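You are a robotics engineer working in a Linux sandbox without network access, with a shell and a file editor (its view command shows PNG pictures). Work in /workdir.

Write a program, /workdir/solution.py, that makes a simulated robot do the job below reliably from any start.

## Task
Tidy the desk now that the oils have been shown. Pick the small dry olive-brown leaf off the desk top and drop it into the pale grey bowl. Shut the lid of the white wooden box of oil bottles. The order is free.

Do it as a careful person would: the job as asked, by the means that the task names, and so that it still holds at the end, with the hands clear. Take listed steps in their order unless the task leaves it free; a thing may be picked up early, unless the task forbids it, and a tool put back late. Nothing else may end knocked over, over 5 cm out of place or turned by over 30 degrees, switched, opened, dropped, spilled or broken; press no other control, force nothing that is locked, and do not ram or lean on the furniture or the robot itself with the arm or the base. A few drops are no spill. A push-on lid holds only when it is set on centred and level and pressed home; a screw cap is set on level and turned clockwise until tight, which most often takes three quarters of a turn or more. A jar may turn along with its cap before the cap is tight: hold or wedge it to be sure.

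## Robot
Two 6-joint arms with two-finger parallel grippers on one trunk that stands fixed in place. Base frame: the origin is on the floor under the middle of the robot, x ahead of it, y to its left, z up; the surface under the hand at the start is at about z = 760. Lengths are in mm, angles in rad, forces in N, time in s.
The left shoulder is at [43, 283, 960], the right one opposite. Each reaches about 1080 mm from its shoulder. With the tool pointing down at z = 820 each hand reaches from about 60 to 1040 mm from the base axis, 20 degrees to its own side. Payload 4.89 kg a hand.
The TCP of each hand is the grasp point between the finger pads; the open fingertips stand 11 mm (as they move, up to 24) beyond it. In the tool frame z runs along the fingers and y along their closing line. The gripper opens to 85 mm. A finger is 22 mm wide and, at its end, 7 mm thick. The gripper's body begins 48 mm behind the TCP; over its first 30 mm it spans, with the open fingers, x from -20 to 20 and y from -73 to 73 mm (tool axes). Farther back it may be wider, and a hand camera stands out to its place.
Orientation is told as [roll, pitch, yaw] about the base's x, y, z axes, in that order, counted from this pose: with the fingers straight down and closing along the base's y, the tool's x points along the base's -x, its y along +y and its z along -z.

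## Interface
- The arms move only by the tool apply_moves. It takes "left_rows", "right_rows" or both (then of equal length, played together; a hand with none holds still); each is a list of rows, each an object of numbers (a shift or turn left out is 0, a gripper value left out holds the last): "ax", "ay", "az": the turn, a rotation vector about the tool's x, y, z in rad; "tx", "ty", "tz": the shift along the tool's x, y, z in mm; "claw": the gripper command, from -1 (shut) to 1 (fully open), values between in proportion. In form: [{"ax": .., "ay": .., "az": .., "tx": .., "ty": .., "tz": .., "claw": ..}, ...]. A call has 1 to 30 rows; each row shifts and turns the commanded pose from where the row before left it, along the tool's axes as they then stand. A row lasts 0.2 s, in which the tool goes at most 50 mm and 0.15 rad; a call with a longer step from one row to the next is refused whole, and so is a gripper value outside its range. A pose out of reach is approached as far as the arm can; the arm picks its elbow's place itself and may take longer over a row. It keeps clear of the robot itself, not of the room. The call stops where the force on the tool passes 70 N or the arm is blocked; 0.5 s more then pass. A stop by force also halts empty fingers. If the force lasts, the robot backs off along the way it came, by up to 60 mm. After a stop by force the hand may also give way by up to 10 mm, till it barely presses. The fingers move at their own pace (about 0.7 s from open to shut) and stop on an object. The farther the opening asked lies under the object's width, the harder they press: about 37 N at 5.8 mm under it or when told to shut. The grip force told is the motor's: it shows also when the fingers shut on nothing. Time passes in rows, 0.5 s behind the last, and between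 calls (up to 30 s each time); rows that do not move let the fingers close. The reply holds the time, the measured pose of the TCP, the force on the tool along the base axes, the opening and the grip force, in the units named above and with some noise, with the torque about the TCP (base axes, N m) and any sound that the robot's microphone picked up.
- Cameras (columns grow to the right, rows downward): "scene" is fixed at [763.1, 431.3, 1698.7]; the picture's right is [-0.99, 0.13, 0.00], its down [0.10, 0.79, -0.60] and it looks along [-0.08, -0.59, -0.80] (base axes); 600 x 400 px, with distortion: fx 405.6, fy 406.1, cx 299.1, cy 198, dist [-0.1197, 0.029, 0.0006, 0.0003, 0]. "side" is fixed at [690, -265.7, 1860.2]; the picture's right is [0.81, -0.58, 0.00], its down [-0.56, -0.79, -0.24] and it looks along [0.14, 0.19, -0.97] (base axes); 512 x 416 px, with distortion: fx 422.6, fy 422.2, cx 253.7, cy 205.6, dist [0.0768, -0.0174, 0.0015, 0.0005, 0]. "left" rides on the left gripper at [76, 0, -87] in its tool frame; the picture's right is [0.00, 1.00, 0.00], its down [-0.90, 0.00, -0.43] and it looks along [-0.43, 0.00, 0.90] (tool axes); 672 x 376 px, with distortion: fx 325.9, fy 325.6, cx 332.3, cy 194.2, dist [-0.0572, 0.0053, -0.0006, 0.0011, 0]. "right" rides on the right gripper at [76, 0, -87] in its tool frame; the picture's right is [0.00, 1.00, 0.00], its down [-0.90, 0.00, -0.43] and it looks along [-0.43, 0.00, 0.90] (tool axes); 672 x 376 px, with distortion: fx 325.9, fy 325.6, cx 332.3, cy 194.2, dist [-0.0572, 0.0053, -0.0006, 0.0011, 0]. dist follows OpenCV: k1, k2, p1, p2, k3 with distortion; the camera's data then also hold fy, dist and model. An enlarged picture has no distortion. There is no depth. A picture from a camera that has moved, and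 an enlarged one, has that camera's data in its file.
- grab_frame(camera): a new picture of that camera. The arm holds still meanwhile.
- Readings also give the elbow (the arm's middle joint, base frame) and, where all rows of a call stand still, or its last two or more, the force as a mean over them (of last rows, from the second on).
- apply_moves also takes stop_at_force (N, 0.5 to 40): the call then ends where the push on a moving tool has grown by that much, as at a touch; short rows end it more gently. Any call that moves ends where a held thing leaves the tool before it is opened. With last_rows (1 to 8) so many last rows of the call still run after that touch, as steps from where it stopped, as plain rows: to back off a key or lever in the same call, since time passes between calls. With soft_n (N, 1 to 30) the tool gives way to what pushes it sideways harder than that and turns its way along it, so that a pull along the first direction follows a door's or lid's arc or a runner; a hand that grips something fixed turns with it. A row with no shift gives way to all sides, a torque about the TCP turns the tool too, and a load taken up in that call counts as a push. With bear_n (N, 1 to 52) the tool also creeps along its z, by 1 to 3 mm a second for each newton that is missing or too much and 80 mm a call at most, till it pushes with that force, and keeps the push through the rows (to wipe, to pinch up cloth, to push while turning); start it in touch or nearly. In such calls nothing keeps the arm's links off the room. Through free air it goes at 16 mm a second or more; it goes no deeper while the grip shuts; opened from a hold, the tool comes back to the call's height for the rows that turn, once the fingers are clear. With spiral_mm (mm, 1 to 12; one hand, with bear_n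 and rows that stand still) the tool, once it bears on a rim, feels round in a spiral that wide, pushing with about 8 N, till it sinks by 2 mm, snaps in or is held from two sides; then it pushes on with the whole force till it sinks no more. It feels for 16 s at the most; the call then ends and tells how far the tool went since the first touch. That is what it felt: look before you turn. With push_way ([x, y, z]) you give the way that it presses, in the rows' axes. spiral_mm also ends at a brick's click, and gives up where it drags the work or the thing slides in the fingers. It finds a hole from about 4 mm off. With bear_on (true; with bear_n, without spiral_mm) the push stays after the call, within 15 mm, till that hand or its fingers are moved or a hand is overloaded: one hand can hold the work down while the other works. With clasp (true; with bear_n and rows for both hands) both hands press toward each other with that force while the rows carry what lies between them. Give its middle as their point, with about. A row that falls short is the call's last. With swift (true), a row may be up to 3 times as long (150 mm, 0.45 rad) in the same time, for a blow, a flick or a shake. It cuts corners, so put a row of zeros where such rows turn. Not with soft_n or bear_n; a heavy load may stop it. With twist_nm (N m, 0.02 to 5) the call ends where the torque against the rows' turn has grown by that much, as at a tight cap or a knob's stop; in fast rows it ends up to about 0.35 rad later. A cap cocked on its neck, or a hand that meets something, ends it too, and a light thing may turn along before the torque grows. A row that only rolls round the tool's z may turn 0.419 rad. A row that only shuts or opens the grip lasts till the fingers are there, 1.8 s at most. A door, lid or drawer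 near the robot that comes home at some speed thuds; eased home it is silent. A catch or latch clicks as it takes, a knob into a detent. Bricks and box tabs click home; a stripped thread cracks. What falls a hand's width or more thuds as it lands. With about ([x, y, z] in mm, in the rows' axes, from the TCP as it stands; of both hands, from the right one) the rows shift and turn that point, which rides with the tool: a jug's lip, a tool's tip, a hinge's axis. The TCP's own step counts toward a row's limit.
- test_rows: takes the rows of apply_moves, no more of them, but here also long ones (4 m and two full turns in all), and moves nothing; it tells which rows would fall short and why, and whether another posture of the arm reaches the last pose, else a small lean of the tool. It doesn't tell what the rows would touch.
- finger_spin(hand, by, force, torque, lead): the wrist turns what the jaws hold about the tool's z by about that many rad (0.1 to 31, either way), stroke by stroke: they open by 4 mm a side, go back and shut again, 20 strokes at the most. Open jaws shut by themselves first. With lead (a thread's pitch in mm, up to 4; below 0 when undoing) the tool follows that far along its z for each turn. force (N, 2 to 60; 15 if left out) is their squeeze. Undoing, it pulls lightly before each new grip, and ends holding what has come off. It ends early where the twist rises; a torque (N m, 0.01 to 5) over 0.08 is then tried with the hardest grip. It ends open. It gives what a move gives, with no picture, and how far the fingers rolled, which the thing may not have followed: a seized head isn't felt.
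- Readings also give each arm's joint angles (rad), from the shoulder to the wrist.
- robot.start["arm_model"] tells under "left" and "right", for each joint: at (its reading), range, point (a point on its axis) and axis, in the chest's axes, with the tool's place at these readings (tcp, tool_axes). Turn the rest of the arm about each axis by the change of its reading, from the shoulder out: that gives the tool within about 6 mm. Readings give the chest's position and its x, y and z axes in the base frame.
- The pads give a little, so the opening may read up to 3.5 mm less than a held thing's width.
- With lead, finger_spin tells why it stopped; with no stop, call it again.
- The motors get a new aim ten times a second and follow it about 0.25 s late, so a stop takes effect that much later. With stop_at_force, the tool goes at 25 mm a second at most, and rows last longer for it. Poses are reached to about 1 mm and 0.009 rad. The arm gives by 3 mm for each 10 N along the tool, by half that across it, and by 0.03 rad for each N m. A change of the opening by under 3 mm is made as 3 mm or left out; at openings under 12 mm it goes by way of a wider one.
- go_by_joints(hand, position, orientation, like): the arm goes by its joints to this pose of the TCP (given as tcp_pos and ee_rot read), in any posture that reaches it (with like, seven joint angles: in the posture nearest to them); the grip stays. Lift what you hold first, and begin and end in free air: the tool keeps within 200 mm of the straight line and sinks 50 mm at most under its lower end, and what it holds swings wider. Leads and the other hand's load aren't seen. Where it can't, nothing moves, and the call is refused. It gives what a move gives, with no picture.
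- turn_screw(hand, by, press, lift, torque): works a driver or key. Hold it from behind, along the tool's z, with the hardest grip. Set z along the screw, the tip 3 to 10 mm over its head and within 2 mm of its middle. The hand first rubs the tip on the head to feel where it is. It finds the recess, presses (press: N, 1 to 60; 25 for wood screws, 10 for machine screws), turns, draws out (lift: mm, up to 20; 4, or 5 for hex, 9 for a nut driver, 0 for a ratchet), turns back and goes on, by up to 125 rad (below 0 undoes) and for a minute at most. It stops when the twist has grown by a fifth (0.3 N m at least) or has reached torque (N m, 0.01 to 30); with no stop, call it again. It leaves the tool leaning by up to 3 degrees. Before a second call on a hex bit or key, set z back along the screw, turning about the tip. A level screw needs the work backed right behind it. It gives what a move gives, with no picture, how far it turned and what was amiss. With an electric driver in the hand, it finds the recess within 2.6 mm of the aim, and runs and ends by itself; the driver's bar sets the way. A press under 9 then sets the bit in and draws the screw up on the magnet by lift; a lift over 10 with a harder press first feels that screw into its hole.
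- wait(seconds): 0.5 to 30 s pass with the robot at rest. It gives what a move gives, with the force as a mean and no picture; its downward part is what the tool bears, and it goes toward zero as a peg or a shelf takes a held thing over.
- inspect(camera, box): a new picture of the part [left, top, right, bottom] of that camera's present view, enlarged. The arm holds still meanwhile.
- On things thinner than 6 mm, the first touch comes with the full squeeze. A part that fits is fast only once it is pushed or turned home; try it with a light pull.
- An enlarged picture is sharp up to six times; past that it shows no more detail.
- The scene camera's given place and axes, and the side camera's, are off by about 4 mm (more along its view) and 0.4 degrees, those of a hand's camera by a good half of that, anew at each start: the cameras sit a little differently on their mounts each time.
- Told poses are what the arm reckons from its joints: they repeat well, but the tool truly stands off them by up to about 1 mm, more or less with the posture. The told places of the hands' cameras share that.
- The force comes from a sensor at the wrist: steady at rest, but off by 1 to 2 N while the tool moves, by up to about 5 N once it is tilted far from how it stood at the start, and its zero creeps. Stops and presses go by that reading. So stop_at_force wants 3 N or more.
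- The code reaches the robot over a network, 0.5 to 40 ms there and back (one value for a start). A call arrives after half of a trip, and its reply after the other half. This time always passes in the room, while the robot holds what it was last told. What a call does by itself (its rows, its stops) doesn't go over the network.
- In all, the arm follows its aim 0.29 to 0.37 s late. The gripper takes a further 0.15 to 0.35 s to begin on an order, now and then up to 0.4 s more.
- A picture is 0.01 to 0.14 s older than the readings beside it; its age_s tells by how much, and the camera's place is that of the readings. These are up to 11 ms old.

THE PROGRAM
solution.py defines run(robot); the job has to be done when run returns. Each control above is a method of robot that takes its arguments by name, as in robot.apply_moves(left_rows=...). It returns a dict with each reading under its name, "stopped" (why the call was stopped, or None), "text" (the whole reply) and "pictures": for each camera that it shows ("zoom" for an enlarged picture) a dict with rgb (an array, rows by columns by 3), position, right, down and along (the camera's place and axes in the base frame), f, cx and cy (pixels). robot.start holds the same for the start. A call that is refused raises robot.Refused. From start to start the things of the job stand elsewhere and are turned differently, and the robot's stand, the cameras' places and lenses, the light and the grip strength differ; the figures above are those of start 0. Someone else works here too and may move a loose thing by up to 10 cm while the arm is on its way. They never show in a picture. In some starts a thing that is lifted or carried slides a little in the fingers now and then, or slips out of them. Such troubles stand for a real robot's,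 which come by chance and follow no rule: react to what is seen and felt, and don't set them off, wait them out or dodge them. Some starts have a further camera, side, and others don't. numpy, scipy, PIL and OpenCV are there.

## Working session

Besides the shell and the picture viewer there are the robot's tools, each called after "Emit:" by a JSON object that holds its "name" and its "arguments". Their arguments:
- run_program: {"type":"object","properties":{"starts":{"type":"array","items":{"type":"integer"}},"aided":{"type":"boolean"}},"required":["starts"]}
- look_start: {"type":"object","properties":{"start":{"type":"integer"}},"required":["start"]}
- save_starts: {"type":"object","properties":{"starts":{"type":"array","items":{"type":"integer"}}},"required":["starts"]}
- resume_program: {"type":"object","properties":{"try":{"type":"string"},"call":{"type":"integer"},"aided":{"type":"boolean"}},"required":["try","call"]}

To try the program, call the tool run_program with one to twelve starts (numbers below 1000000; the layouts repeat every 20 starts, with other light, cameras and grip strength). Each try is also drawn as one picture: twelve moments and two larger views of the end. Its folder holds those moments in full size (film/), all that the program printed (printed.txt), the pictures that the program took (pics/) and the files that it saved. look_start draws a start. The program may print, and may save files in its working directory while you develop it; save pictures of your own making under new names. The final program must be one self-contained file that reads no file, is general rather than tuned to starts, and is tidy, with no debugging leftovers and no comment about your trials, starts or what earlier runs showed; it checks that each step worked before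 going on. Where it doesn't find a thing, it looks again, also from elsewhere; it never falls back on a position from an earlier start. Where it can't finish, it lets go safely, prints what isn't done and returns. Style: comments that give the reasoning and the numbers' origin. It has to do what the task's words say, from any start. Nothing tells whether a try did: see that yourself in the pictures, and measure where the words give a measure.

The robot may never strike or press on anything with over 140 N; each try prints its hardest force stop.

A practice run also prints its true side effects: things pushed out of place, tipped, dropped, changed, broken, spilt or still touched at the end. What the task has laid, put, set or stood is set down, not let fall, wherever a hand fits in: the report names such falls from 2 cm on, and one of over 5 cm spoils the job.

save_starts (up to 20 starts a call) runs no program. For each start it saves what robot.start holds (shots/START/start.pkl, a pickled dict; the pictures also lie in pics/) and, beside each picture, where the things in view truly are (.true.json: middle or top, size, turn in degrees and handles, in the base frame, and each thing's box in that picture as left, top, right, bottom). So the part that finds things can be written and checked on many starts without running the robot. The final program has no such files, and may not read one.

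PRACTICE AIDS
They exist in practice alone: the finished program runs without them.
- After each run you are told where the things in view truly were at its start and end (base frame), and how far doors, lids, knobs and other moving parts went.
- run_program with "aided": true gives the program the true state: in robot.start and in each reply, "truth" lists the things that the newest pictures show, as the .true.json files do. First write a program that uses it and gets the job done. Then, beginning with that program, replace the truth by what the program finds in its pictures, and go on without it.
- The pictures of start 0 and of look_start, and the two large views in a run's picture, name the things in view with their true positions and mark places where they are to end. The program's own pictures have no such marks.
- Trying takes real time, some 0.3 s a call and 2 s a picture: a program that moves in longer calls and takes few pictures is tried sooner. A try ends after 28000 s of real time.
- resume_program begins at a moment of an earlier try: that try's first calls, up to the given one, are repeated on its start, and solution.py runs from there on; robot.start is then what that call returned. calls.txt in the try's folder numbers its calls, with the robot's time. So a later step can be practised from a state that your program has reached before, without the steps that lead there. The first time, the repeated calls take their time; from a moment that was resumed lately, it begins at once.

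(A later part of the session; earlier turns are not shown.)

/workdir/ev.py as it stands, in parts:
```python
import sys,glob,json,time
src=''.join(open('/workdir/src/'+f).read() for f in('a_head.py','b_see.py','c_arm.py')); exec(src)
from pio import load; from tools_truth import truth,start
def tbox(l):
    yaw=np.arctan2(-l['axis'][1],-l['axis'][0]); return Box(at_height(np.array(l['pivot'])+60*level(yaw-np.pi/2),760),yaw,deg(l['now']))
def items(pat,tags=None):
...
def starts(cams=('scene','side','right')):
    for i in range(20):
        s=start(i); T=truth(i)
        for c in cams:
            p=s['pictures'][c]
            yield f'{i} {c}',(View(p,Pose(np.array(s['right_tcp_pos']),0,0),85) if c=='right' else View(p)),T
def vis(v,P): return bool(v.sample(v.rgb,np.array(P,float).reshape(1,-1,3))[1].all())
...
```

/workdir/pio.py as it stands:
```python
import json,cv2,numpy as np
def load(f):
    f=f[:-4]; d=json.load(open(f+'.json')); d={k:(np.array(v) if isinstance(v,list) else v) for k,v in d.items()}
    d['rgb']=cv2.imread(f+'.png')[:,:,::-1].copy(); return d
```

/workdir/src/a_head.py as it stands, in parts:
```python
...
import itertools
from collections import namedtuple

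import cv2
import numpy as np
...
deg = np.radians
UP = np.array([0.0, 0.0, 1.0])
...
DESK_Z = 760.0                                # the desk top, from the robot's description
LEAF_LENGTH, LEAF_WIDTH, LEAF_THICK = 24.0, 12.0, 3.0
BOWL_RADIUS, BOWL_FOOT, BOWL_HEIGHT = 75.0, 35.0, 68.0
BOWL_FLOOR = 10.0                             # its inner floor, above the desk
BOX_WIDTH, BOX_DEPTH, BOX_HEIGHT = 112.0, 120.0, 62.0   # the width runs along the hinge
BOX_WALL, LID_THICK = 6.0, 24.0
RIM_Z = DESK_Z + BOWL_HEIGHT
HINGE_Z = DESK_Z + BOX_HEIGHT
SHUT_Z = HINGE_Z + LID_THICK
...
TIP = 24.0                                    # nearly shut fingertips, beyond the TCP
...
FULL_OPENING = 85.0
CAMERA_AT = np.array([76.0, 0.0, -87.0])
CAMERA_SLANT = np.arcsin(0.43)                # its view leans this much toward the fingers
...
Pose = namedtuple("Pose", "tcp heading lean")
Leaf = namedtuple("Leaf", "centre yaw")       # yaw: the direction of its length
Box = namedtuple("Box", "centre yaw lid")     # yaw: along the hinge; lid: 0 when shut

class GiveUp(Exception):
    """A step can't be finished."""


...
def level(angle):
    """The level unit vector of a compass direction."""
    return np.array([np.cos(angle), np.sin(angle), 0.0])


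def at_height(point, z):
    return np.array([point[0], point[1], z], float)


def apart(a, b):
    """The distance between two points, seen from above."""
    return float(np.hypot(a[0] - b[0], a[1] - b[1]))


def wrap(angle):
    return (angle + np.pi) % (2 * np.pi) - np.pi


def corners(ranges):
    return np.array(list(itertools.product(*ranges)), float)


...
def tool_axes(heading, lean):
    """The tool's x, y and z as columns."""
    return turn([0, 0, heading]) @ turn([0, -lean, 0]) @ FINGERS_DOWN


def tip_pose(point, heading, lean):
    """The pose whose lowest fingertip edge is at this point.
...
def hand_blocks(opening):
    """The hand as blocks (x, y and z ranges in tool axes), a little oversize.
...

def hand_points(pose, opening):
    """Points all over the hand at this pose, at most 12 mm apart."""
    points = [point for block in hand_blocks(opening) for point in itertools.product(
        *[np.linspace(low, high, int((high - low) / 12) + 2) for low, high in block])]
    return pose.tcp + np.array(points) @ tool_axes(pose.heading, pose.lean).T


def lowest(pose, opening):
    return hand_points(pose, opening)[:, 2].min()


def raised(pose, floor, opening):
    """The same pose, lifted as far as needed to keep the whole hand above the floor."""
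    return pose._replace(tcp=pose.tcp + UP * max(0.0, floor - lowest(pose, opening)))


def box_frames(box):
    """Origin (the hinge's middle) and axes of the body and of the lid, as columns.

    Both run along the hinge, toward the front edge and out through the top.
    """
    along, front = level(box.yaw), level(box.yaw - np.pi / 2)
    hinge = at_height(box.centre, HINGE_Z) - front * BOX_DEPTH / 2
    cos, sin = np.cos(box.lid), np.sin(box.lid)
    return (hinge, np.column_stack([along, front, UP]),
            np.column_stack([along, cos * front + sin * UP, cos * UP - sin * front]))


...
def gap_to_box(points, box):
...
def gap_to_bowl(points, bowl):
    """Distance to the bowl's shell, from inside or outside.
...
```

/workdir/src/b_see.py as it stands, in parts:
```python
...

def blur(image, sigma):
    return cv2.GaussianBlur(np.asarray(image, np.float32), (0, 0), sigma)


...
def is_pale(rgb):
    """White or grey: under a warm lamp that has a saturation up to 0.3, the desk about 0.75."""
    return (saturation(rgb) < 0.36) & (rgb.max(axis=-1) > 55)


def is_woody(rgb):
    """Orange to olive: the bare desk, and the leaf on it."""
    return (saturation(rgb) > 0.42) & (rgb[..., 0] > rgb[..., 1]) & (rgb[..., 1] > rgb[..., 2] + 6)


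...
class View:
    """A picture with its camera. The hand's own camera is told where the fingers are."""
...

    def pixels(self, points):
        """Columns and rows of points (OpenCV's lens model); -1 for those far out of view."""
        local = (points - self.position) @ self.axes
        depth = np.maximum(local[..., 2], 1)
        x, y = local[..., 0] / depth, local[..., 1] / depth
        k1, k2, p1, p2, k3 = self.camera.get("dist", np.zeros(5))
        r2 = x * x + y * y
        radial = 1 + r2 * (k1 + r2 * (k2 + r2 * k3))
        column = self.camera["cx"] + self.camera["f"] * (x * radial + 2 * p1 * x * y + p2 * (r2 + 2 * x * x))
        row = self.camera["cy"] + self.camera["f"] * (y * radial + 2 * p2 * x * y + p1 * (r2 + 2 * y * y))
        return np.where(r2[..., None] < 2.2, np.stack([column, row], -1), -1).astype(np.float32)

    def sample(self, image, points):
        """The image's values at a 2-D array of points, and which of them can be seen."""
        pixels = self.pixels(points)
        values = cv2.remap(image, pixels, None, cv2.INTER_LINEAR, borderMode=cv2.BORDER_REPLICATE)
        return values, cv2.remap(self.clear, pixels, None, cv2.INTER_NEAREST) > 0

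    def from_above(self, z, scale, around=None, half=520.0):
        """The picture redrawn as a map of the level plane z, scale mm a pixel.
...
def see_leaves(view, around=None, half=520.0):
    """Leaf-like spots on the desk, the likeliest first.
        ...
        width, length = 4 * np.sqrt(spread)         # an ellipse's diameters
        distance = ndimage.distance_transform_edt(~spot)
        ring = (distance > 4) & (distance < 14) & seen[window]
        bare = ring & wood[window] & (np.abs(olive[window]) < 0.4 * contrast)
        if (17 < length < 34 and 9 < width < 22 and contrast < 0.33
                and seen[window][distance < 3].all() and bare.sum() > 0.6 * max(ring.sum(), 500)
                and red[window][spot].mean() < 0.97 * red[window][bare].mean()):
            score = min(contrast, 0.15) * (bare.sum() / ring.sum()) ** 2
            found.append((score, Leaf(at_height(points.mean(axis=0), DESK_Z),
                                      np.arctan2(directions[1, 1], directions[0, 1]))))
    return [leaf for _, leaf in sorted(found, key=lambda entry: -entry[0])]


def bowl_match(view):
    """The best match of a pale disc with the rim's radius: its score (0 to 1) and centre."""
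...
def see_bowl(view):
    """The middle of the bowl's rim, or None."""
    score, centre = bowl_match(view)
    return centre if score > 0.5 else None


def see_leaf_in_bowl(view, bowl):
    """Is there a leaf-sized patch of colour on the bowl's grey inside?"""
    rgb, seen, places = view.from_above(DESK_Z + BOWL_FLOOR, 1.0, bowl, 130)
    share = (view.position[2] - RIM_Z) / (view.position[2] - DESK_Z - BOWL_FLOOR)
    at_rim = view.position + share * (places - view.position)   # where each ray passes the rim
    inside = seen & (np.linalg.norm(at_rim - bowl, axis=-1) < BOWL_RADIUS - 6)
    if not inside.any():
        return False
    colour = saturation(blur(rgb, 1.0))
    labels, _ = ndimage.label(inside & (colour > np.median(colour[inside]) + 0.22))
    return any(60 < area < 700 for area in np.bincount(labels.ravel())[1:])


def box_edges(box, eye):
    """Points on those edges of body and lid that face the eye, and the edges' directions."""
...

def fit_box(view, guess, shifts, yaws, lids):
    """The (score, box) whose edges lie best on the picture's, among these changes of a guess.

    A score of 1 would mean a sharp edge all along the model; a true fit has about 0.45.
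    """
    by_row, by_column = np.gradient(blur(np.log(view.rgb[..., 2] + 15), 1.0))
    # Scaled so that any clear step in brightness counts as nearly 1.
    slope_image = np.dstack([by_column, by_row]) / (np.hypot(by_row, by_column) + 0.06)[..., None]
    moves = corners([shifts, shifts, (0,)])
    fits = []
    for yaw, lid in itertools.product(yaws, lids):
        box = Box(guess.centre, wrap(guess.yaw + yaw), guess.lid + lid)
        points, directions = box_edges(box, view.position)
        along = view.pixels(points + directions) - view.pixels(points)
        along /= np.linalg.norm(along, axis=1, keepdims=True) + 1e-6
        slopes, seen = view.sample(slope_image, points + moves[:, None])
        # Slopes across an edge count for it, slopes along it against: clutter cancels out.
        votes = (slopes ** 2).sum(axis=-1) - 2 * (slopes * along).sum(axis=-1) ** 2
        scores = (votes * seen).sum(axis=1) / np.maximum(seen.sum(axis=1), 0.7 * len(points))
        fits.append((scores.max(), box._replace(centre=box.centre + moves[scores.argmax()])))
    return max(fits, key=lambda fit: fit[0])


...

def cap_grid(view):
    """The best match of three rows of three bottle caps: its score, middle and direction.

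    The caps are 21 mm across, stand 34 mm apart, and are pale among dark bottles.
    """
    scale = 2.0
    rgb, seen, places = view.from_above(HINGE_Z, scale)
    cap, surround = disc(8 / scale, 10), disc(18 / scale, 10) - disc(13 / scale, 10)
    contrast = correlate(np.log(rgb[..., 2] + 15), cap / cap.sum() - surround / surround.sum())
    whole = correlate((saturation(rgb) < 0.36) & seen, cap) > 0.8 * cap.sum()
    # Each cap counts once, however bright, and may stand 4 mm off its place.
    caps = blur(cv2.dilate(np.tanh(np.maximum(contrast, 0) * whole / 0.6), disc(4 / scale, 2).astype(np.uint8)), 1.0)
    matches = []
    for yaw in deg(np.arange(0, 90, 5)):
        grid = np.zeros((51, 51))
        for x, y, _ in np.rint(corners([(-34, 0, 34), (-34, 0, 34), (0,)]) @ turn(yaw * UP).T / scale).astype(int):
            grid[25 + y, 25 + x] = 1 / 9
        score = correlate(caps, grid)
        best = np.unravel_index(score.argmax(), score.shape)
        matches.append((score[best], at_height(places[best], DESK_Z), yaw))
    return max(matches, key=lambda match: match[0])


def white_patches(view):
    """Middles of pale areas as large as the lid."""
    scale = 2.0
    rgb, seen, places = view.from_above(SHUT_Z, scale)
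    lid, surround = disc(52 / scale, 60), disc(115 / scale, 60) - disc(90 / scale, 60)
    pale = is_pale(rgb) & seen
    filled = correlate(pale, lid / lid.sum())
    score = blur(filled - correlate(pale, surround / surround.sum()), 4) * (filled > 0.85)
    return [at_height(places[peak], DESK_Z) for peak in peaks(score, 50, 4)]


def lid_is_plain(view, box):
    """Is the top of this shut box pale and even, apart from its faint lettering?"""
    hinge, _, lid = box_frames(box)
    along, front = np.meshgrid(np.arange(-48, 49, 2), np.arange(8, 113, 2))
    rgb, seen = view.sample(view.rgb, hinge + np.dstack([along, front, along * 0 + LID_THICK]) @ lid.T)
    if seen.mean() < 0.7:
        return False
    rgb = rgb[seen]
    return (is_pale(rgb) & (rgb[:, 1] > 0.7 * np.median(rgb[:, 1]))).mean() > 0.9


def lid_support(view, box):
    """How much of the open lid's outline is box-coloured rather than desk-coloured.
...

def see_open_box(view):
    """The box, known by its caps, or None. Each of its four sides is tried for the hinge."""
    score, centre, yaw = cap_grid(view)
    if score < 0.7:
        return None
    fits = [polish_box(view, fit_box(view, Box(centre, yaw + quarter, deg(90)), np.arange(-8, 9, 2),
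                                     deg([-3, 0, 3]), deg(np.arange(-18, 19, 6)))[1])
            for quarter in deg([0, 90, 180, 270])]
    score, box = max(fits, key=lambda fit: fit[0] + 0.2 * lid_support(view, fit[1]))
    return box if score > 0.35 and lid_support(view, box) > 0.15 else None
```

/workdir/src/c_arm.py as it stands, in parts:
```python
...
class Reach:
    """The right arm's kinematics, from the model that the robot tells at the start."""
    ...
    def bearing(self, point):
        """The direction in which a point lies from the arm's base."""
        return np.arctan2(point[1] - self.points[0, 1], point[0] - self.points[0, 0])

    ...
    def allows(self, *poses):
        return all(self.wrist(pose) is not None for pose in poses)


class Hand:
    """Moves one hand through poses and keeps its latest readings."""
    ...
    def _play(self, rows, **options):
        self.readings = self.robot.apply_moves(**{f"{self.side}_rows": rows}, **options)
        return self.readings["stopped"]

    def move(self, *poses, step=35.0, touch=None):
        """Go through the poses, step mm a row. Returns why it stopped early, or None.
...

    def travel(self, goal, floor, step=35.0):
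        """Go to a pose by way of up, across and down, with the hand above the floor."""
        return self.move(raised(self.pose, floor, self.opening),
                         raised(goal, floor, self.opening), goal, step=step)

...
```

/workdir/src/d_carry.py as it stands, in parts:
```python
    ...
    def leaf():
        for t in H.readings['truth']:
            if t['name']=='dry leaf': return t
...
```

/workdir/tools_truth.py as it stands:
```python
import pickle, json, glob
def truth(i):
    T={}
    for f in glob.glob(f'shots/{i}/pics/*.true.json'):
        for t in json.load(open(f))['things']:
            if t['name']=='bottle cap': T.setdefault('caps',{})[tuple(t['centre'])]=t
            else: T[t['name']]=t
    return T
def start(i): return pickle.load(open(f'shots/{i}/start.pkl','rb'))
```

```bash
cd /workdir && python3 - <<'E'
s=open('src/b_see.py').read()
# leaf score
s=s.replace('''            found.append((score, Leaf(at_height(points.mean(axis=0), DESK_Z),
                                      np.arctan2(directions[1, 1], directions[0, 1]))))
    return [leaf for _, leaf in sorted(found, key=lambda entry: -entry[0])]''','''            found.append(Leaf(at_height(points.mean(axis=0), DESK_Z),
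                              np.arctan2(directions[1, 1], directions[0, 1]), score))
    return sorted(found, key=lambda leaf: -leaf.score)''')
open('src/b_see.py','w').write(s)
s=open('src/a_head.py').read()
s=s.replace('Leaf = namedtuple("Leaf", "centre yaw")       # yaw: the direction of its length','Leaf = namedtuple("Leaf", "centre yaw score")  # yaw: the direction of its length')
open('src/a_head.py','w').write(s)
E
cat > t1.py <<'E'
from ev import *
import itertools
from collections import defaultdict
S=defaultdict(list);F=defaultdict(list);B=defaultdict(list);M=defaultdict(list)
for name,v,T in itertools.chain(items('008*'),starts()):
    tag=name.split()[-1]
    c=np.array(T['dry leaf']['centre']); Ls=see_leaves(v)
    hit=False
    for l in Ls:
        if apart(l.centre,c)<25: S[tag].append(round(float(l.score),2)); hit=True
        else: F[tag].append((round(float(l.score),2),name[4:15],tuple(l.centre[:2].astype(int).tolist())))
    if not hit and vis(v,c) and c[2]<765: M[tag].append(name)
    s,b=bowl_match(v)
    if tag in('over','in','done','bowl','hover','low'): B[tag].append('%.2f/%d'%(s,apart(b,T['slop bowl']['centre'])))
for k in set(S)|set(F)|set(M): print(k,'true',sorted(S[k]),'\n   false',sorted(F[k])[::-1],'\n   missed',M[k])
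for k in B: print(k,B[k])
E
python3 t1.py; python3 - <<'E'
from tools_truth import start
import numpy as np
for k in('left_tcp_pos','right_tcp_pos','left_ee_rot','right_ee_rot'):
    A=np.array([start(i)[k] for i in range(20)]); print(k,A.min(0),A.max(0))
E
```

```text
shut true [0.1, 0.12, 0.13] 
   false [] 
   missed []
survey true [0.11, 0.12, 0.12, 0.12, 0.12, 0.12, 0.13, 0.13, 0.14, 0.14] 
   false [] 
   missed []
scene true [0.08, 0.09, 0.1, 0.1, 0.1, 0.1, 0.1, 0.11, 0.11, 0.11, 0.11, 0.11, 0.12, 0.12, 0.12, 0.13, 0.13, 0.13, 0.13, 0.14] 
   false [(0.05, 'ene', (580, 270)), (0.05, 'ene', (440, 188)), (0.04, 'ene', (365, 227)), (0.03, 'ene', (519, 210)), (0.03, 'cene', (733, 249)), (0.02, 'ene', (932, 362)), (0.02, 'ene', (351, 198)), (0.02, 'cene', (974, 222))] 
   missed []
box true [0.1, 0.12, 0.12] 
   false [(0.02, 'start37/012', (735, 195))] 
   missed []
hover true [0.12, 0.13, 0.14, 0.14, 0.15, 0.15, 0.15, 0.15] 
   false [] 
   missed []
low true [0.1, 0.1, 0.15, 0.15, 0.15, 0.15, 0.15, 0.15] 
   false [] 
   missed []
bowl true [0.15] 
   false [] 
   missed ['008_start34/034_right bowl']
side true [0.1, 0.1, 0.1, 0.11, 0.11, 0.11, 0.11, 0.12, 0.12, 0.13, 0.13, 0.13, 0.13, 0.14, 0.14, 0.14, 0.14, 0.15] 
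   false [(0.06, 'ide', (432, 276)), (0.05, 'de', (848, 495)), (0.04, 'ide', (626, 245)), (0.04, 'ide', (469, 235)), (0.04, 'de', (431, 206)), (0.02, 'de', (750, 212))] 
   missed ['10 side', '17 side']
leaf true [0.14, 0.14, 0.14, 0.14, 0.15, 0.15, 0.15, 0.15] 
   false [] 
   missed []
right true [0.1, 0.11, 0.12, 0.13, 0.13, 0.13, 0.13, 0.13, 0.14, 0.14, 0.15] 
   false [(0.04, 'ight', (644, 214)), (0.02, 'ight', (746, -150))] 
   missed []
hover ['0.37/0', '0.48/2', '0.54/4', '0.31/251', '0.40/284', '0.34/593', '0.29/320', '0.36/538']
low ['0.40/2', '0.49/3', '0.54/2', '0.20/10', '0.04/225', '0.02/380', '0.03/302', '0.23/531']
bowl ['0.82/1', '0.81/2', '0.86/1', '0.69/5']
over ['0.80/0', '0.80/1', '0.78/1', '0.73/3']
in ['0.71/0', '0.79/1', '0.66/1', '0.54/3']
done ['0.83/1', '0.83/1', '0.83/0', '0.84/3']
left_tcp_pos [ 502.2  161.8 1085.3] [ 604.9  368.2 1175.8]
right_tcp_pos [ 478.1 -370.8 1071.4] [ 670.8 -145.2 1177. ]
left_ee_rot [-0.002 -0.002 -0.007] [0.005 0.003 0.003]
right_ee_rot [-0.001 -0.002 -0.002] [0.002 0.002 0.004]
```

```bash
cd /workdir && python3 - <<'E'
s=open('src/b_see.py').read()
# multi-view box fit
a=s.index('def fit_box'); b=s.index('def cap_grid')
s=s[:a]+'''def edge_scores(view, box, moves):
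    """How well the box's edges lie on the picture's, for each of these shifts.

    1 would mean a sharp edge all along the model; a true fit has 0.4 to 0.5.
    """
    points, directions = box_edges(box, view.position)
    along = view.pixels(points + directions) - view.pixels(points)
    along /= np.linalg.norm(along, axis=1, keepdims=True) + 1e-6
    slopes, seen = view.sample(view.slopes, points + moves[:, None])
    # Slopes across an edge count for it, slopes along it against: clutter cancels out.
    votes = (slopes ** 2).sum(axis=-1) - 2 * (slopes * along).sum(axis=-1) ** 2
    return (votes * seen).sum(axis=1) / np.maximum(seen.sum(axis=1), 0.7 * len(points))


def fit_box(views, guess, shifts, yaws, lids):
    """The (score, box) that suits all views best, among these changes of a guess."""
    moves = corners([shifts, shifts, (0,)])
    fits = []
    for yaw, lid in itertools.product(yaws, lids):
        box = Box(guess.centre, wrap(guess.yaw + yaw), guess.lid + lid)
        scores = np.mean([edge_scores(view, box, moves) for view in views], axis=0)
        fits.append((scores.max(), box._replace(centre=box.centre + moves[scores.argmax()])))
    return max(fits, key=lambda fit: fit[0])


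'''+s[b:]
a=s.index('def white_patches'); b=s.index('def lid_is_plain')
s=s[:a]+s[b:]
a=s.index('def see_open_box')
s=s[:a]+'''def see_open_box(views):
    """The open box, known by its caps, or None. Each of its sides is tried for the hinge."""
    score, centre, yaw = max(map(cap_grid, views), key=lambda match: match[0])
    if score < CAPS_SURE:
        return None
    fits = []
    for quarter in deg([0, 90, 180, 270]):
        _, box = fit_box(views, Box(centre, yaw + quarter, deg(87)), np.arange(-8, 9, 2),
                         deg([-3, 0, 3]), deg(np.arange(-24, 25, 4)))
        score, box = fit_box(views, box, np.arange(-2, 3), deg(np.arange(-2, 3)), deg(np.arange(-6, 7, 2)))
        fits.append((score, np.mean([lid_support(view, box) for view in views]), box))
    score, support, box = max(fits, key=lambda fit: fit[0] + 0.2 * fit[1])
    return box if score > 0.3 and support > 0.15 else None


def see_shut(view, box):
    """Does the view show this box with its lid down?"""
    score, box = fit_box([view], box._replace(lid=0.0), np.arange(-5, 6), deg([-2, 0, 2]), [0])
    return score > 0.3 and lid_is_plain(view, box)


def doubtful(points, views):
    """Which points may lie inside some thing: those seen, but never against bare wood."""
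    seen_at_all, free = np.zeros(len(points), bool), np.zeros(len(points), bool)
    for view in views:
        rgb, seen = view.sample(view.rgb, points[None])
        seen_at_all |= seen[0]
        free |= seen[0] & is_woody(rgb[0])
    return seen_at_all & ~free
'''
s=s.replace('''    def pixels(self, points):''','''    @cached_property
    def slopes(self):
        """Where blue gets brighter, by column and row; any clear edge has a length near 1."""
        by_row, by_column = np.gradient(blur(np.log(self.rgb[..., 2] + 15), 1.0))
        return np.dstack([by_column, by_row]) / (np.hypot(by_row, by_column) + 0.06)[..., None]

    def pixels(self, points):''')
s=s.replace("return centre if score > 0.5 else None","return centre if score > 0.64 else None")
s=s.replace("def blur(image","CAPS_SURE = 0.8     # of cap_grid: all nine caps in view give 0.83 to 0.97, six of them 0.7\n\n\ndef blur(image",1)
open('src/b_see.py','w').write(s)

s=open('src/a_head.py').read()
s=s.replace("from collections import namedtuple\n","from collections import namedtuple\nfrom functools import cached_property, lru_cache\n")
s=s.replace('''class GiveUp(Exception):
    """A step can't be finished."""''','''class Setback(Exception):
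    """An attempt at a step failed; the message tells why."""''')
a=s.index('def hand_points'); b=s.index('def lowest')
s=s[:a]+'''@lru_cache
def hand_cloud(opening):
    """Points all over the hand, in tool axes, at most 12 mm apart."""
    return np.vstack([corners([np.linspace(low, high, int((high - low) / 12) + 2) for low, high in block])
                      for block in hand_blocks(opening)])


def hand_points(pose, opening):
    return pose.tcp + hand_cloud(round(opening)) @ tool_axes(pose.heading, pose.lean).T


'''+s[b:]
s=s.replace('''def box_frames(box):''','''def drawn_back(pose, height):
    """The pose from which the fingers go straight ahead, height mm down, to this one."""
    fingers = tool_axes(pose.heading, pose.lean)[:, 2]
    return pose._replace(tcp=pose.tcp + fingers * height / fingers[2])


def box_frames(box):''')
open('src/a_head.py','w').write(s)

s=open('src/c_arm.py').read()
a=s.index('    def travel'); 
s=s[:a]+'''    def go(self, *poses, step=35.0, touch=None):
        """Like move, where nothing should be in the way: the last pose has to be reached."""
        stopped = self.move(*poses, step=step, touch=touch)
        if stopped:
            raise Setback(f"the hand was stopped: {stopped}")
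        if np.linalg.norm(self.pose.tcp - poses[-1].tcp) > 8:
            raise Setback("the arm fell short of its pose")

    def open_to(self, opening):
        """Set the fingers' opening; 0 grips."""
        if opening == 0 or abs(opening - self.opening) > 3:     # smaller changes aren't made
            self._play([{"claw": 2 * opening / FULL_OPENING - 1}])

    def grip(self):
        """Shut the fingers. Is there something of the leaf's size between them?"""
        self.open_to(0)
        return self.opening > LEAF_THICK + 2
'''
open('src/c_arm.py','w').write(s)
E
cat > src/d_main.py <<'E'


# ----------------------------------------------------------------------------- the job

LOW_FLOOR = SHUT_Z + 19     # the hand travels above this: the shut box is the highest low thing
HIGH_FLOOR = HINGE_Z + BOX_DEPTH + 38                   # and above this near the open lid
PARKED = Pose(np.array([420.0, 330.0, 1170.0]), 0.0, 0.0)   # the left hand, by its own shoulder
# Spots to aim the camera at, and from how far round, to cover the desk within the arm's reach.
LOOKOUTS = (((850, -380), 0.0), ((780, -100), 0.0), ((880, 0), 0.4), ((950, -250), -0.5), ((650, -300), 0.0))

Grip = namedtuple("Grip", "pose opening")


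class Job:
    """The two steps, and what is known of the desk so far."""

    def __init__(self, robot):
        self.robot = robot
        self.reach = Reach(robot.start)
        self.hand = Hand(robot, "right")
        self.box = self.bowl = None
        self.leaf_near = None       # where the leaf was last seen or held
        self.taken_from = None      # the pose in which the leaf now held was gripped
        self.failed_grips = []
        self.overview = []          # the latest pictures of the whole desk

    # ------------------------------------------------------------------------- looking

    def roomy(self, pose):
        """Is the pose in reach, with the wrist clear of the tall things?

        Plants, fish bowl and lamp stand behind the box, up to its hinge's line. The wrist's
        joints, 55 mm in radius, keep 25 mm from that line.
        """
        wrist = self.reach.wrist(pose)
        if wrist is None or self.box is None:
            return wrist is not None
        hinge, body, _ = box_frames(self.box)
        return ((wrist - hinge) @ body[:, 1]).min() > 80

    def view_pose(self, target, distance, floor, swing, high):
        """The most upright pose that shows the target, high rad above the picture's middle.

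        The fingers fill the picture below its middle. swing: how far round to the right the
        camera goes. A target too far off for that is looked at from farther away.
        """
        heading = self.reach.bearing(target) + swing
        for extra, lean in itertools.product((0, 80, 160), deg(np.arange(0, 51, 5))):
            slant = lean + CAMERA_SLANT - high
            camera = target - (distance + extra) * (np.sin(slant) * level(heading) - np.cos(slant) * UP)
            pose = Pose(camera - tool_axes(heading, lean) @ CAMERA_AT, heading, lean)
            pose = raised(pose, floor, self.hand.opening)
            if self.roomy(pose):
                return pose
        return None

    def look(self):
        picture = self.robot.grab_frame(camera="right")["pictures"]["right"]
        return View(picture, self.hand.pose, self.hand.opening)

    def looks_at(self, target, distance, floor, swings, high=deg(8)):
        """Views of a point from one side after another, for as long as the caller asks."""
        for swing in swings:
            pose = self.view_pose(target, distance, floor, swing, high)
            if pose is not None:
                self.hand.go(pose)
                yield self.look()

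    def fixed_views(self):
        for camera in ("scene", "side"):
            if camera in self.robot.start["pictures"]:
                yield View(self.robot.grab_frame(camera=camera)["pictures"][camera])

    def survey(self):
        """Views of the whole desk: the hand camera's from high up, then the fixed cameras'."""
        self.overview = []
        lookouts = (self.looks_at(at_height(spot, DESK_Z), 520, HIGH_FLOOR + 20, [swing], high=0.0)
                    for spot, swing in LOOKOUTS)
        for view in itertools.chain(itertools.chain.from_iterable(lookouts), self.fixed_views()):
            self.overview.append(view)
            yield view

    def rise(self, floor):
        """Draw the fingers straight back until the whole hand is above the floor."""
        missing = floor - lowest(self.hand.pose, self.hand.opening)
        if missing > 2:
            self.hand.go(drawn_back(self.hand.pose, missing), step=15)

    def attempts(self, count, step, floor):
        """Try a step up to count times, drawing back after each setback. Did it work?"""
        for attempt in range(count):
            try:
                if attempt:
                    self.rise(floor)
                step(attempt)
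                return True
            except (Setback, self.robot.Refused) as why:
                print(f"{step.__name__}, attempt {attempt + 1}: {why}")
        return False

    # ------------------------------------------------------------------------- the lid

    def box_places(self):
        """Rough places of the open box, from more and more views."""
        if self.box is not None:
            yield self.box.centre
        for view in itertools.chain(self.fixed_views(), self.survey()):
            score, centre, _ = cap_grid(view)
            if score > CAPS_SURE:
                yield centre

    def box_views(self, centre, swings):
        # From the front right the lid hides no caps, and the arm stays away from the plant.
        return self.looks_at(at_height(centre, SHUT_Z), 360, HIGH_FLOOR, swings, high=deg(14))

    def measure_box(self):
        """Fit the box to two close views: in one alone, the lid's angle is ambiguous."""
        for centre in itertools.islice(self.box_places(), 4):
            views = list(self.box_views(centre, (0.7, 0.3)))
            if self.box is not None and any(see_shut(view, self.box) for view in views):
                return      # it looks shut but didn't feel so: press it again
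            box = see_open_box(views) if views else None
            if box is not None:
                self.box = box
                return
        if self.box is None:
            raise Setback("the open box is nowhere to be seen")

    def lid_path(self):
        """Poses above and behind the lid, and the arc on which the fingertips bring it down."""
        heading = self.reach.bearing(self.box.centre)

        def beside_lid(angle, out, lean):
            """Fingertips near the lid's free edge, where it takes least force; out: from its mouth."""
            hinge, _, lid = box_frames(self.box._replace(lid=angle))
            tips = hinge + lid @ [-15, BOX_DEPTH - 17, out]
            return Pose(tips - TIP * tool_axes(heading, lean)[:, 2], heading, lean)

        # From 30 degrees on, the hand's body passes over the lid's edge rather than into it.
        for lean in deg(np.arange(30, 61, 5)):
            behind = beside_lid(self.box.lid, LID_THICK + 42, lean)
            # 14 mm off the top, the fingers' sides just touch it; the last pose lies 2 mm in it.
            arc = [beside_lid(angle, LID_THICK + 14, lean) for angle in np.linspace(self.box.lid, 0, 9)]
            path = [raised(behind, HIGH_FLOOR - 10, 0), behind, *arc, beside_lid(0, LID_THICK - 2, lean)]
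            if self.reach.allows(*path):
                return path
        raise Setback("the lid is out of reach")

    def shut_lid(self, attempt):
        self.measure_box()
        above, behind, *arc = self.lid_path()
        self.hand.go(above)
        self.hand.go(behind, step=10, touch=5)
        # The lid yields to under 5 N, so the first firm touch is on the shut box.
        self.hand.move(*arc, step=10, touch=5 + 3 * attempt)
        felt_at = lowest(self.hand.pose, 0)
        self.hand.go(raised(self.hand.pose, felt_at + 50, 0), step=15)
        if abs(felt_at - SHUT_Z) > 4:
            raise Setback(f"the fingers stopped {felt_at - SHUT_Z:.0f} mm above the shut lid's height")
        if not any(see_shut(view, self.box) for view in self.box_views(self.box.centre, (0.3, 0.7))):
            raise Setback("the lid doesn't look shut")
        self.box = self.box._replace(lid=0.0)

    # ------------------------------------------------------------------------ the leaf

    def track_bowl(self, view):
        """Take the bowl's place from this view. Was it in there?"""
        bowl = see_bowl(view)
        if bowl is not None:
            self.bowl = bowl
        return bowl is not None

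    def bowl_views(self):
        return self.looks_at(self.bowl, 230, LOW_FLOOR + 15, (0.0, 0.7, -0.7), high=deg(8))

    def find_bowl(self):
        """Look where it last was, then all over the desk."""
        nearby = self.bowl_views() if self.bowl is not None else ()
        if not any(map(self.track_bowl, itertools.chain(nearby, self.survey()))):
            self.bowl = None
            raise Setback("the bowl is nowhere to be seen")

    def leaf_is_in_bowl(self):
        for _ in range(2):
            bowl_seen = False
            for view in self.bowl_views():
                if self.track_bowl(view):
                    bowl_seen = True
                    if see_leaf_in_bowl(view, self.bowl):
                        return True
            if bowl_seen:
                break
            self.find_bowl()
        return False

    def leaf_close_up(self, spot):
        """The leaf and the view that shows it, if it lies within 150 mm of this spot."""
        for view in self.looks_at(at_height(spot, DESK_Z), 260, LOW_FLOOR + 10, (0.0, 0.8, -0.8)):
            self.track_bowl(view)
            leaves = see_leaves(view, spot, 180)
            if leaves:
                self.leaf_near = leaves[0].centre
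                return leaves[0], view
        return None

    def search_leaf(self):
        """Survey the desk, and look closely at each leaf-like spot in reach."""
        tried = []
        for view in self.survey():
            self.track_bowl(view)
            for leaf in see_leaves(view)[:2]:
                if all(apart(leaf.centre, spot) > 40 for spot in tried):
                    tried.append(leaf.centre)
                    found = self.leaf_close_up(leaf.centre)
                    if found:
                        return found
        raise Setback("the leaf is nowhere to be seen")

    def clearance(self, pose, opening):
        """The least gap between the hand and the bowl or the box, on the way in to this pose."""
        points = np.vstack([hand_points(drawn_back(pose, height), opening) for height in (0, 40, 80)])
        points = points[points[:, 2] < HINGE_Z + BOX_DEPTH]
        gap = gap_to_bowl(points, self.bowl).min()
        return gap if self.box is None else min(gap, gap_to_box(points, self.box).min())

    def plan_grip(self, leaf, view):
        """The best way to pinch the leaf: upright and across its width, if there is room."""
        options = []
        for swing, lean in itertools.product(range(-180, 180, 15), range(-35, 41, 5)):
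            pose = tip_pose(leaf.centre, wrap(leaf.yaw + deg(swing)), deg(lean))
            twist = abs(wrap(pose.heading - self.reach.bearing(leaf.centre)))
            if twist > deg(125):    # leaves the last joint well inside its range
                continue
            # Up to 30 degrees askew the pads turn the leaf straight; its tips are a worse hold.
            askew = abs((swing + 90) % 180 - 90)
            cost = np.interp(askew, (0, 15, 30, 45, 90), (0, 3, 12, 30, 30)) + 0.5 * abs(lean) + 3 * twist
            cost += 20 * sum(apart(pose.tcp, old.tcp) < 25 and abs(wrap(pose.heading - old.heading)) < 0.4
                             for old in self.failed_grips)
            # 11 mm to spare at each pad, for the camera's error and the leaf's curl.
            opening = 22 + np.hypot(LEAF_LENGTH * np.sin(deg(askew)), LEAF_WIDTH * np.cos(deg(askew)))
            options.append((cost, Grip(pose, opening)))
        best_cost, best = np.inf, None
        for cost, grip in sorted(options, key=lambda option: option[0]):
            if cost >= best_cost:
                break
            gap = self.clearance(*grip)
            if gap < 6 or not all(self.roomy(drawn_back(grip.pose, height)) for height in (0, LOW_FLOOR - DESK_Z)):
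                continue
            # Other things, such as the keyboard, are known only as what hides the wood.
            points = hand_points(*grip)
            lowness = np.exp((DESK_Z - points[:, 2]) / 30)
            cost += 2 * max(20 - gap, 0) + 150 * np.average(doubtful(points, [view, *self.overview]), weights=lowness)
            if cost < best_cost:
                best_cost, best = cost, grip
        if best is None:
            raise Setback("the hand can't get at the leaf where it lies")
        return best

    def pick(self, leaf, view):
        """Pinch the leaf off the desk, looking twice more on the way down."""
        pose, opening = self.plan_grip(leaf, view)
        self.hand.open_to(opening)
        self.hand.go(drawn_back(pose, LOW_FLOOR - DESK_Z))
        for height in (25, None):
            view = self.look()
            self.track_bowl(view)
            leaves = see_leaves(view, leaf.centre, 150)
            if not leaves:
                raise Setback("the leaf is no longer in view")
            self.leaf_near = leaves[0].centre
            if apart(leaves[0].centre, leaf.centre) > 15 or self.clearance(pose, opening) < 3:
                raise Setback("the leaf or the bowl has been moved")
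            leaf = leaves[0]
            pose = tip_pose(leaf.centre, pose.heading, pose.lean)
            if height:
                self.failed_grips.append(pose)      # until it has worked
                self.hand.go(drawn_back(pose, height), step=10, touch=4)
        # The leaf is 3 mm thick, so the tips have to rest on the desk: feel for it, straight down.
        self.hand.go(raised(pose, DESK_Z + 8, opening), step=5, touch=4)
        self.hand.move(pose._replace(tcp=pose.tcp - 6 * UP), step=2, touch=3)
        if lowest(self.hand.pose, opening) > DESK_Z + LEAF_THICK:
            raise Setback("the fingers met something above the desk")
        if not self.hand.grip():
            self.hand.open_to(opening)
            raise Setback("the fingers shut on nothing")
        self.failed_grips.pop()
        self.taken_from = self.hand.pose
        self.hand.go(raised(self.hand.pose, DESK_Z + 8, opening), step=5)
        self.rise(LOW_FLOOR)

    def drop_pose(self):
        """The leaf 15 mm over the middle of the bowl's floor, the hand as upright as it gets."""
        spot = at_height(self.bowl, DESK_Z + BOWL_FLOOR + 15)
        for swing, lean in itertools.product((0.0, 0.4), deg(np.arange(0, 41, 5))):
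            pose = tip_pose(spot, self.reach.bearing(spot) + swing, lean)
            if self.roomy(pose) and self.roomy(raised(pose, LOW_FLOOR, 0)) and self.clearance(pose, 30) > 5:
                return pose
        raise Setback("the bowl is out of reach")

    def drop(self):
        """Carry the leaf over the bowl, make sure of the bowl, go down into it and let go."""
        for _ in range(4):
            pose = self.drop_pose()
            self.hand.go(raised(pose, LOW_FLOOR, 0), step=25)
            aimed_at = self.bowl
            if not self.track_bowl(self.look()):
                self.find_bowl()
            if apart(self.bowl, aimed_at) < 15:
                break
        else:
            raise Setback("the bowl isn't under the hand")
        pose = self.drop_pose()
        self.hand.go(raised(pose, RIM_Z + 10, 0), pose, step=10, touch=4)
        if not see_over_bowl(self.look(), self.bowl):
            raise Setback("the bowl has been moved")
        self.hand.open_to(self.hand.opening + 14)
        self.taken_from = None
        self.hand.go(raised(self.hand.pose, LOW_FLOOR, 0), step=15)

    def tidy_leaf(self, attempt):
        """Go on from whatever the last attempt left: the leaf held, on the desk or in the bowl."""
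        if not self.hand.grip():
            if self.taken_from is not None:     # it slipped out somewhere under the hand
                self.taken_from, self.leaf_near = None, self.hand.pose.tcp
            if self.bowl is None:
                self.find_bowl()
            found = self.leaf_close_up(self.leaf_near) if self.leaf_near is not None else None
            if not found and attempt and self.leaf_is_in_bowl():
                return
            self.pick(*(found or self.search_leaf()))
        self.drop()
        self.leaf_near = self.bowl
        self.hand.open_to(0)
        if not self.leaf_is_in_bowl():
            raise Setback("the leaf isn't to be seen in the bowl")

    def stand_clear(self, attempt):
        """Lay the leaf back if it is still held, and lift the hand away."""
        self.rise(LOW_FLOOR)
        if self.taken_from is not None and self.hand.grip():
            self.hand.go(drawn_back(self.taken_from, LOW_FLOOR - DESK_Z), step=25)
            self.hand.move(self.taken_from, step=5, touch=3)
            self.hand.open_to(self.hand.opening + 14)
            self.taken_from = None
        self.rise(LOW_FLOOR + 50)


def run(robot):
    job = Job(robot)
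    Hand(robot, "left").move(PARKED)
    job.hand.open_to(0)
    # The lid comes first: shut, it is no longer in the way of the hand.
    lid_done = job.attempts(4, job.shut_lid, HIGH_FLOOR)
    leaf_done = job.attempts(12, job.tidy_leaf, LOW_FLOOR)
    job.attempts(2, job.stand_clear, LOW_FLOOR)
    print("The lid is shut." if lid_done else "NOT DONE: the lid of the oil box isn't shut.")
    print("The leaf lies in the bowl." if leaf_done else "NOT DONE: the leaf isn't in the bowl.")
E
python3 - <<'E'
s=open('/workdir/src/b_see.py').read()
s=s.replace('''def see_leaf_in_bowl(view, bowl):''','''def see_over_bowl(view, bowl):
    """Is it grey all round the spot where the bowl's floor should be?"""
    rgb, seen, _ = view.from_above(DESK_Z + BOWL_FLOOR, 1.0, bowl, BOWL_FOOT)
    return seen.any() and is_pale(rgb[seen]).mean() > 0.75


def see_leaf_in_bowl(view, bowl):''')
s=s.replace('''            found.append(Leaf(at_height(points.mean(axis=0), DESK_Z),
                              np.arctan2(directions[1, 1], directions[0, 1]), score))''','''            if score > 0.065:                       # the leaf has 0.08 to 0.15, stains 0.06 at most
                found.append(Leaf(at_height(points.mean(axis=0), DESK_Z),
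                                  np.arctan2(directions[1, 1], directions[0, 1]), score))''')
open('/workdir/src/b_see.py','w').write(s)
E
sed -i "s/'c_arm.py'))/'c_arm.py','d_main.py'))/" ev.py
cat > t4.py <<'E'
from ev import *
class R: pass
for i in range(20):
    r=R(); r.start=start(i); T=truth(i); J=Job(r); J.hand.readings=dict(r.start,right_width=0)
    box=tbox(T['oil box lid']); out=[]
    out.append([None if p is None else int(np.degrees(p.lean)) for p in [J.view_pose(at_height(box.centre,SHUT_Z),360,HIGH_FLOOR,s,deg(14)) for s in(.7,.3)]])
    J.box=box
    out.append([None if p is None else int(np.degrees(p.lean)) for p in [J.view_pose(at_height(box.centre,SHUT_Z),360,HIGH_FLOOR,s,deg(14)) for s in(.7,.3)]])
    P=J.lid_path(); out.append(('lid',int(np.degrees(P[0].lean)),round(gap_to_box(hand_points(P[1],0),box).min())))
    J.box=box._replace(lid=0.)
    out.append([None if p is None else int(np.degrees(p.lean)) for p in [J.view_pose(at_height(s,DESK_Z),520,1000,w,0) for s,w in LOOKOUTS]])
    J.bowl=at_height(T['slop bowl']['centre'],RIM_Z); leaf=Leaf(at_height(T['dry leaf']['centre'],760),deg(T['dry leaf']['yaw']),1)
    t=time.time()
    try:
        g=J.plan_grip(leaf,View(r.start['pictures']['scene'])); out.append(('grip',int(np.degrees(g.pose.heading)),int(round(np.degrees(g.pose.lean))),'askew',round(np.degrees(wrap(2*(g.pose.heading-leaf.yaw)))/2),round(J.clearance(*g)),'%.1fs'%(time.time()-t)))
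    except Setback as e: out.append(str(e))
    try: d=J.drop_pose(); out.append(('drop',round(np.degrees(d.lean)),round(J.clearance(d,30))))
    except Setback as e: out.append(str(e))
    print(i,*out)
E
python3 t4.py
```

```text
0 [14, 14] [14, 14] ('lid', 29, 14) [0, 0, 0, 0, 0] ('grip', -26, 0, 'askew', 0, 58, '0.0s') ('drop', 10, 15)
1 [25, 20] [25, 20] ('lid', 45, 6) [0, 0, 0, 0, 0] ('grip', 40, 15, 'askew', 30, 17, '0.6s') ('drop', 0, 15)
2 [14, 14] [14, 14] ('lid', 29, 13) [0, 0, 0, 0, 0] ('grip', 90, -20, 'askew', 15, 19, '0.3s') ('drop', 0, 15)
3 [25, 20] [25, 20] ('lid', 40, 9) [0, 0, 0, 0, 0] ('grip', 104, -20, 'askew', -15, 21, '0.4s') ('drop', 0, 15)
4 [20, 20] [20, 20] ('lid', 40, 9) [0, 0, 0, 0, 0] ('grip', 42, 0, 'askew', 0, 48, '0.0s') ('drop', 0, 15)
5 [25, 20] [25, 20] ('lid', 45, 6) [0, 0, 0, 0, 0] ('grip', 54, 0, 'askew', 0, 80, '0.0s') ('drop', 0, 15)
6 [14, 14] [14, 14] ('lid', 29, 14) [0, 0, 0, 0, 0] ('grip', 14, 0, 'askew', 15, 27, '0.1s') ('drop', 0, 15)
7 [14, 10] [14, 10] ('lid', 29, 13) [0, 0, 0, 0, 0] ('grip', 31, 0, 'askew', -15, 19, '0.0s') ('drop', 0, 15)
8 [14, 14] [14, 14] ('lid', 29, 14) [0, 0, 0, 0, 0] ('grip', 90, 0, 'askew', 0, 35, '0.0s') ('drop', 0, 15)
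9 [25, 20] [25, 20] ('lid', 40, 9) [0, 0, 0, 0, 0] ('grip', 6, 0, 'askew', 0, 45, '0.0s') ('drop', 0, 15)
10 [20, 14] [20, 14] ('lid', 29, 14) [0, 0, 0, 0, 0] ('grip', 0, 40, 'askew', -15, 20, '0.3s') ('drop', 0, 15)
11 [25, 20] [25, 20] ('lid', 40, 9) [0, 0, 0, 0, 0] ('grip', 29, 0, 'askew', 0, 40, '0.0s') ('drop', 0, 15)
12 [25, 20] [25, 20] ('lid', 45, 6) [0, 0, 0, 0, 0] ('grip', 49, 0, 'askew', 0, 82, '0.0s') ('drop', 0, 15)
13 [25, 20] [25, 20] ('lid', 45, 6) [0, 0, 0, 0, 0] ('grip', 66, 0, 'askew', -30, 24, '0.2s') ('drop', 0, 15)
14 [20, 20] [20, 20] ('lid', 40, 9) [0, 0, 0, 0, 0] ('grip', -24, 15, 'askew', -15, 17, '0.3s') ('drop', 0, 15)
15 [25, 20] [25, 20] ('lid', 45, 6) [0, 0, 0, 0, 0] ('grip', 86, 25, 'askew', -60, 46, '1.7s') ('drop', 0, 15)
16 [20, 14] [20, 14] ('lid', 29, 14) [0, 0, 0, 0, 0] ('grip', 20, 0, 'askew', 0, 34, '0.0s') ('drop', 0, 15)
17 [14, 14] [14, 14] ('lid', 29, 14) [0, 0, 0, 0, 0] ('grip', 11, 5, 'askew', 0, 65, '0.1s') ('drop', 10, 15)
18 [25, 20] [25, 20] ('lid', 40, 9) [0, 0, 0, 0, 0] ('grip', -40, 0, 'askew', 0, 62, '0.0s') ('drop', 0, 15)
19 [25, 20] [25, 20] ('lid', 45, 6) [0, 0, 0, 0, 0] ('grip', 29, 0, 'askew', 0, 74, '0.0s') ('drop', 0, 15)
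```

```bash
cd /workdir && cat > src/z_dev.py <<'E'


import json, inspect as _insp
_log=[]; _T={}
_look=Job.look
def _l(self):
    r=self.robot.grab_frame(camera='right')
    for t in list(r.get('truth',[])): _T[t['name']]=t
    tag=next((f.function for f in _insp.stack()[1:] if f.function not in('looks_at','<genexpr>','<listcomp>')),'?')
    p=self.hand.pose
    _log.append(dict(tag=tag,width=self.hand.opening,tcp=list(p.tcp),heading=p.heading,lean=p.lean,**{k:_T.get(k) for k in('dry leaf','slop bowl','oil box lid')}))
    json.dump(_log,open('log.json','w'))
    return View(r['pictures']['right'],p,self.hand.opening)
Job.look=_l
_pg=Job.plan_grip
def _p(self,leaf,view):
    g=_pg(self,leaf,view); print('grip at',leaf.centre[:2].round(),'hd %.0f lean %.0f askew %.0f gap %.0f'%(np.degrees(g.pose.heading),np.degrees(g.pose.lean),np.degrees(wrap(2*(g.pose.heading-leaf.yaw)))/2,self.clearance(*g))); return g
Job.plan_grip=_p
_lp=Job.lid_path
def _q(self):
    s=''
    if 'oil box lid' in _T:
        l=_T['oil box lid']; h,_,_=box_frames(self.box); s='err %s lid %.0f'%((h-l['pivot'])[:2].round(),np.degrees(self.box.lid)-l['now'])
    print('box yaw %.0f lid %.0f'%(np.degrees(self.box.yaw),np.degrees(self.box.lid)),s); return _lp(self)
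Job.lid_path=_q
_run=run
def run(robot):
    for t in robot.start.get('truth',[]): _T[t['name']]=t
    _run(robot)
E
cat > mk.sh <<'E'
#!/bin/sh
cd /workdir; cat src/a_head.py src/b_see.py src/c_arm.py src/d_main.py $1 > solution.py; python3 -c "import solution"
E
./mk.sh src/z_dev.py; wc solution.py
```

```text
  995  5668 46713 solution.py
```

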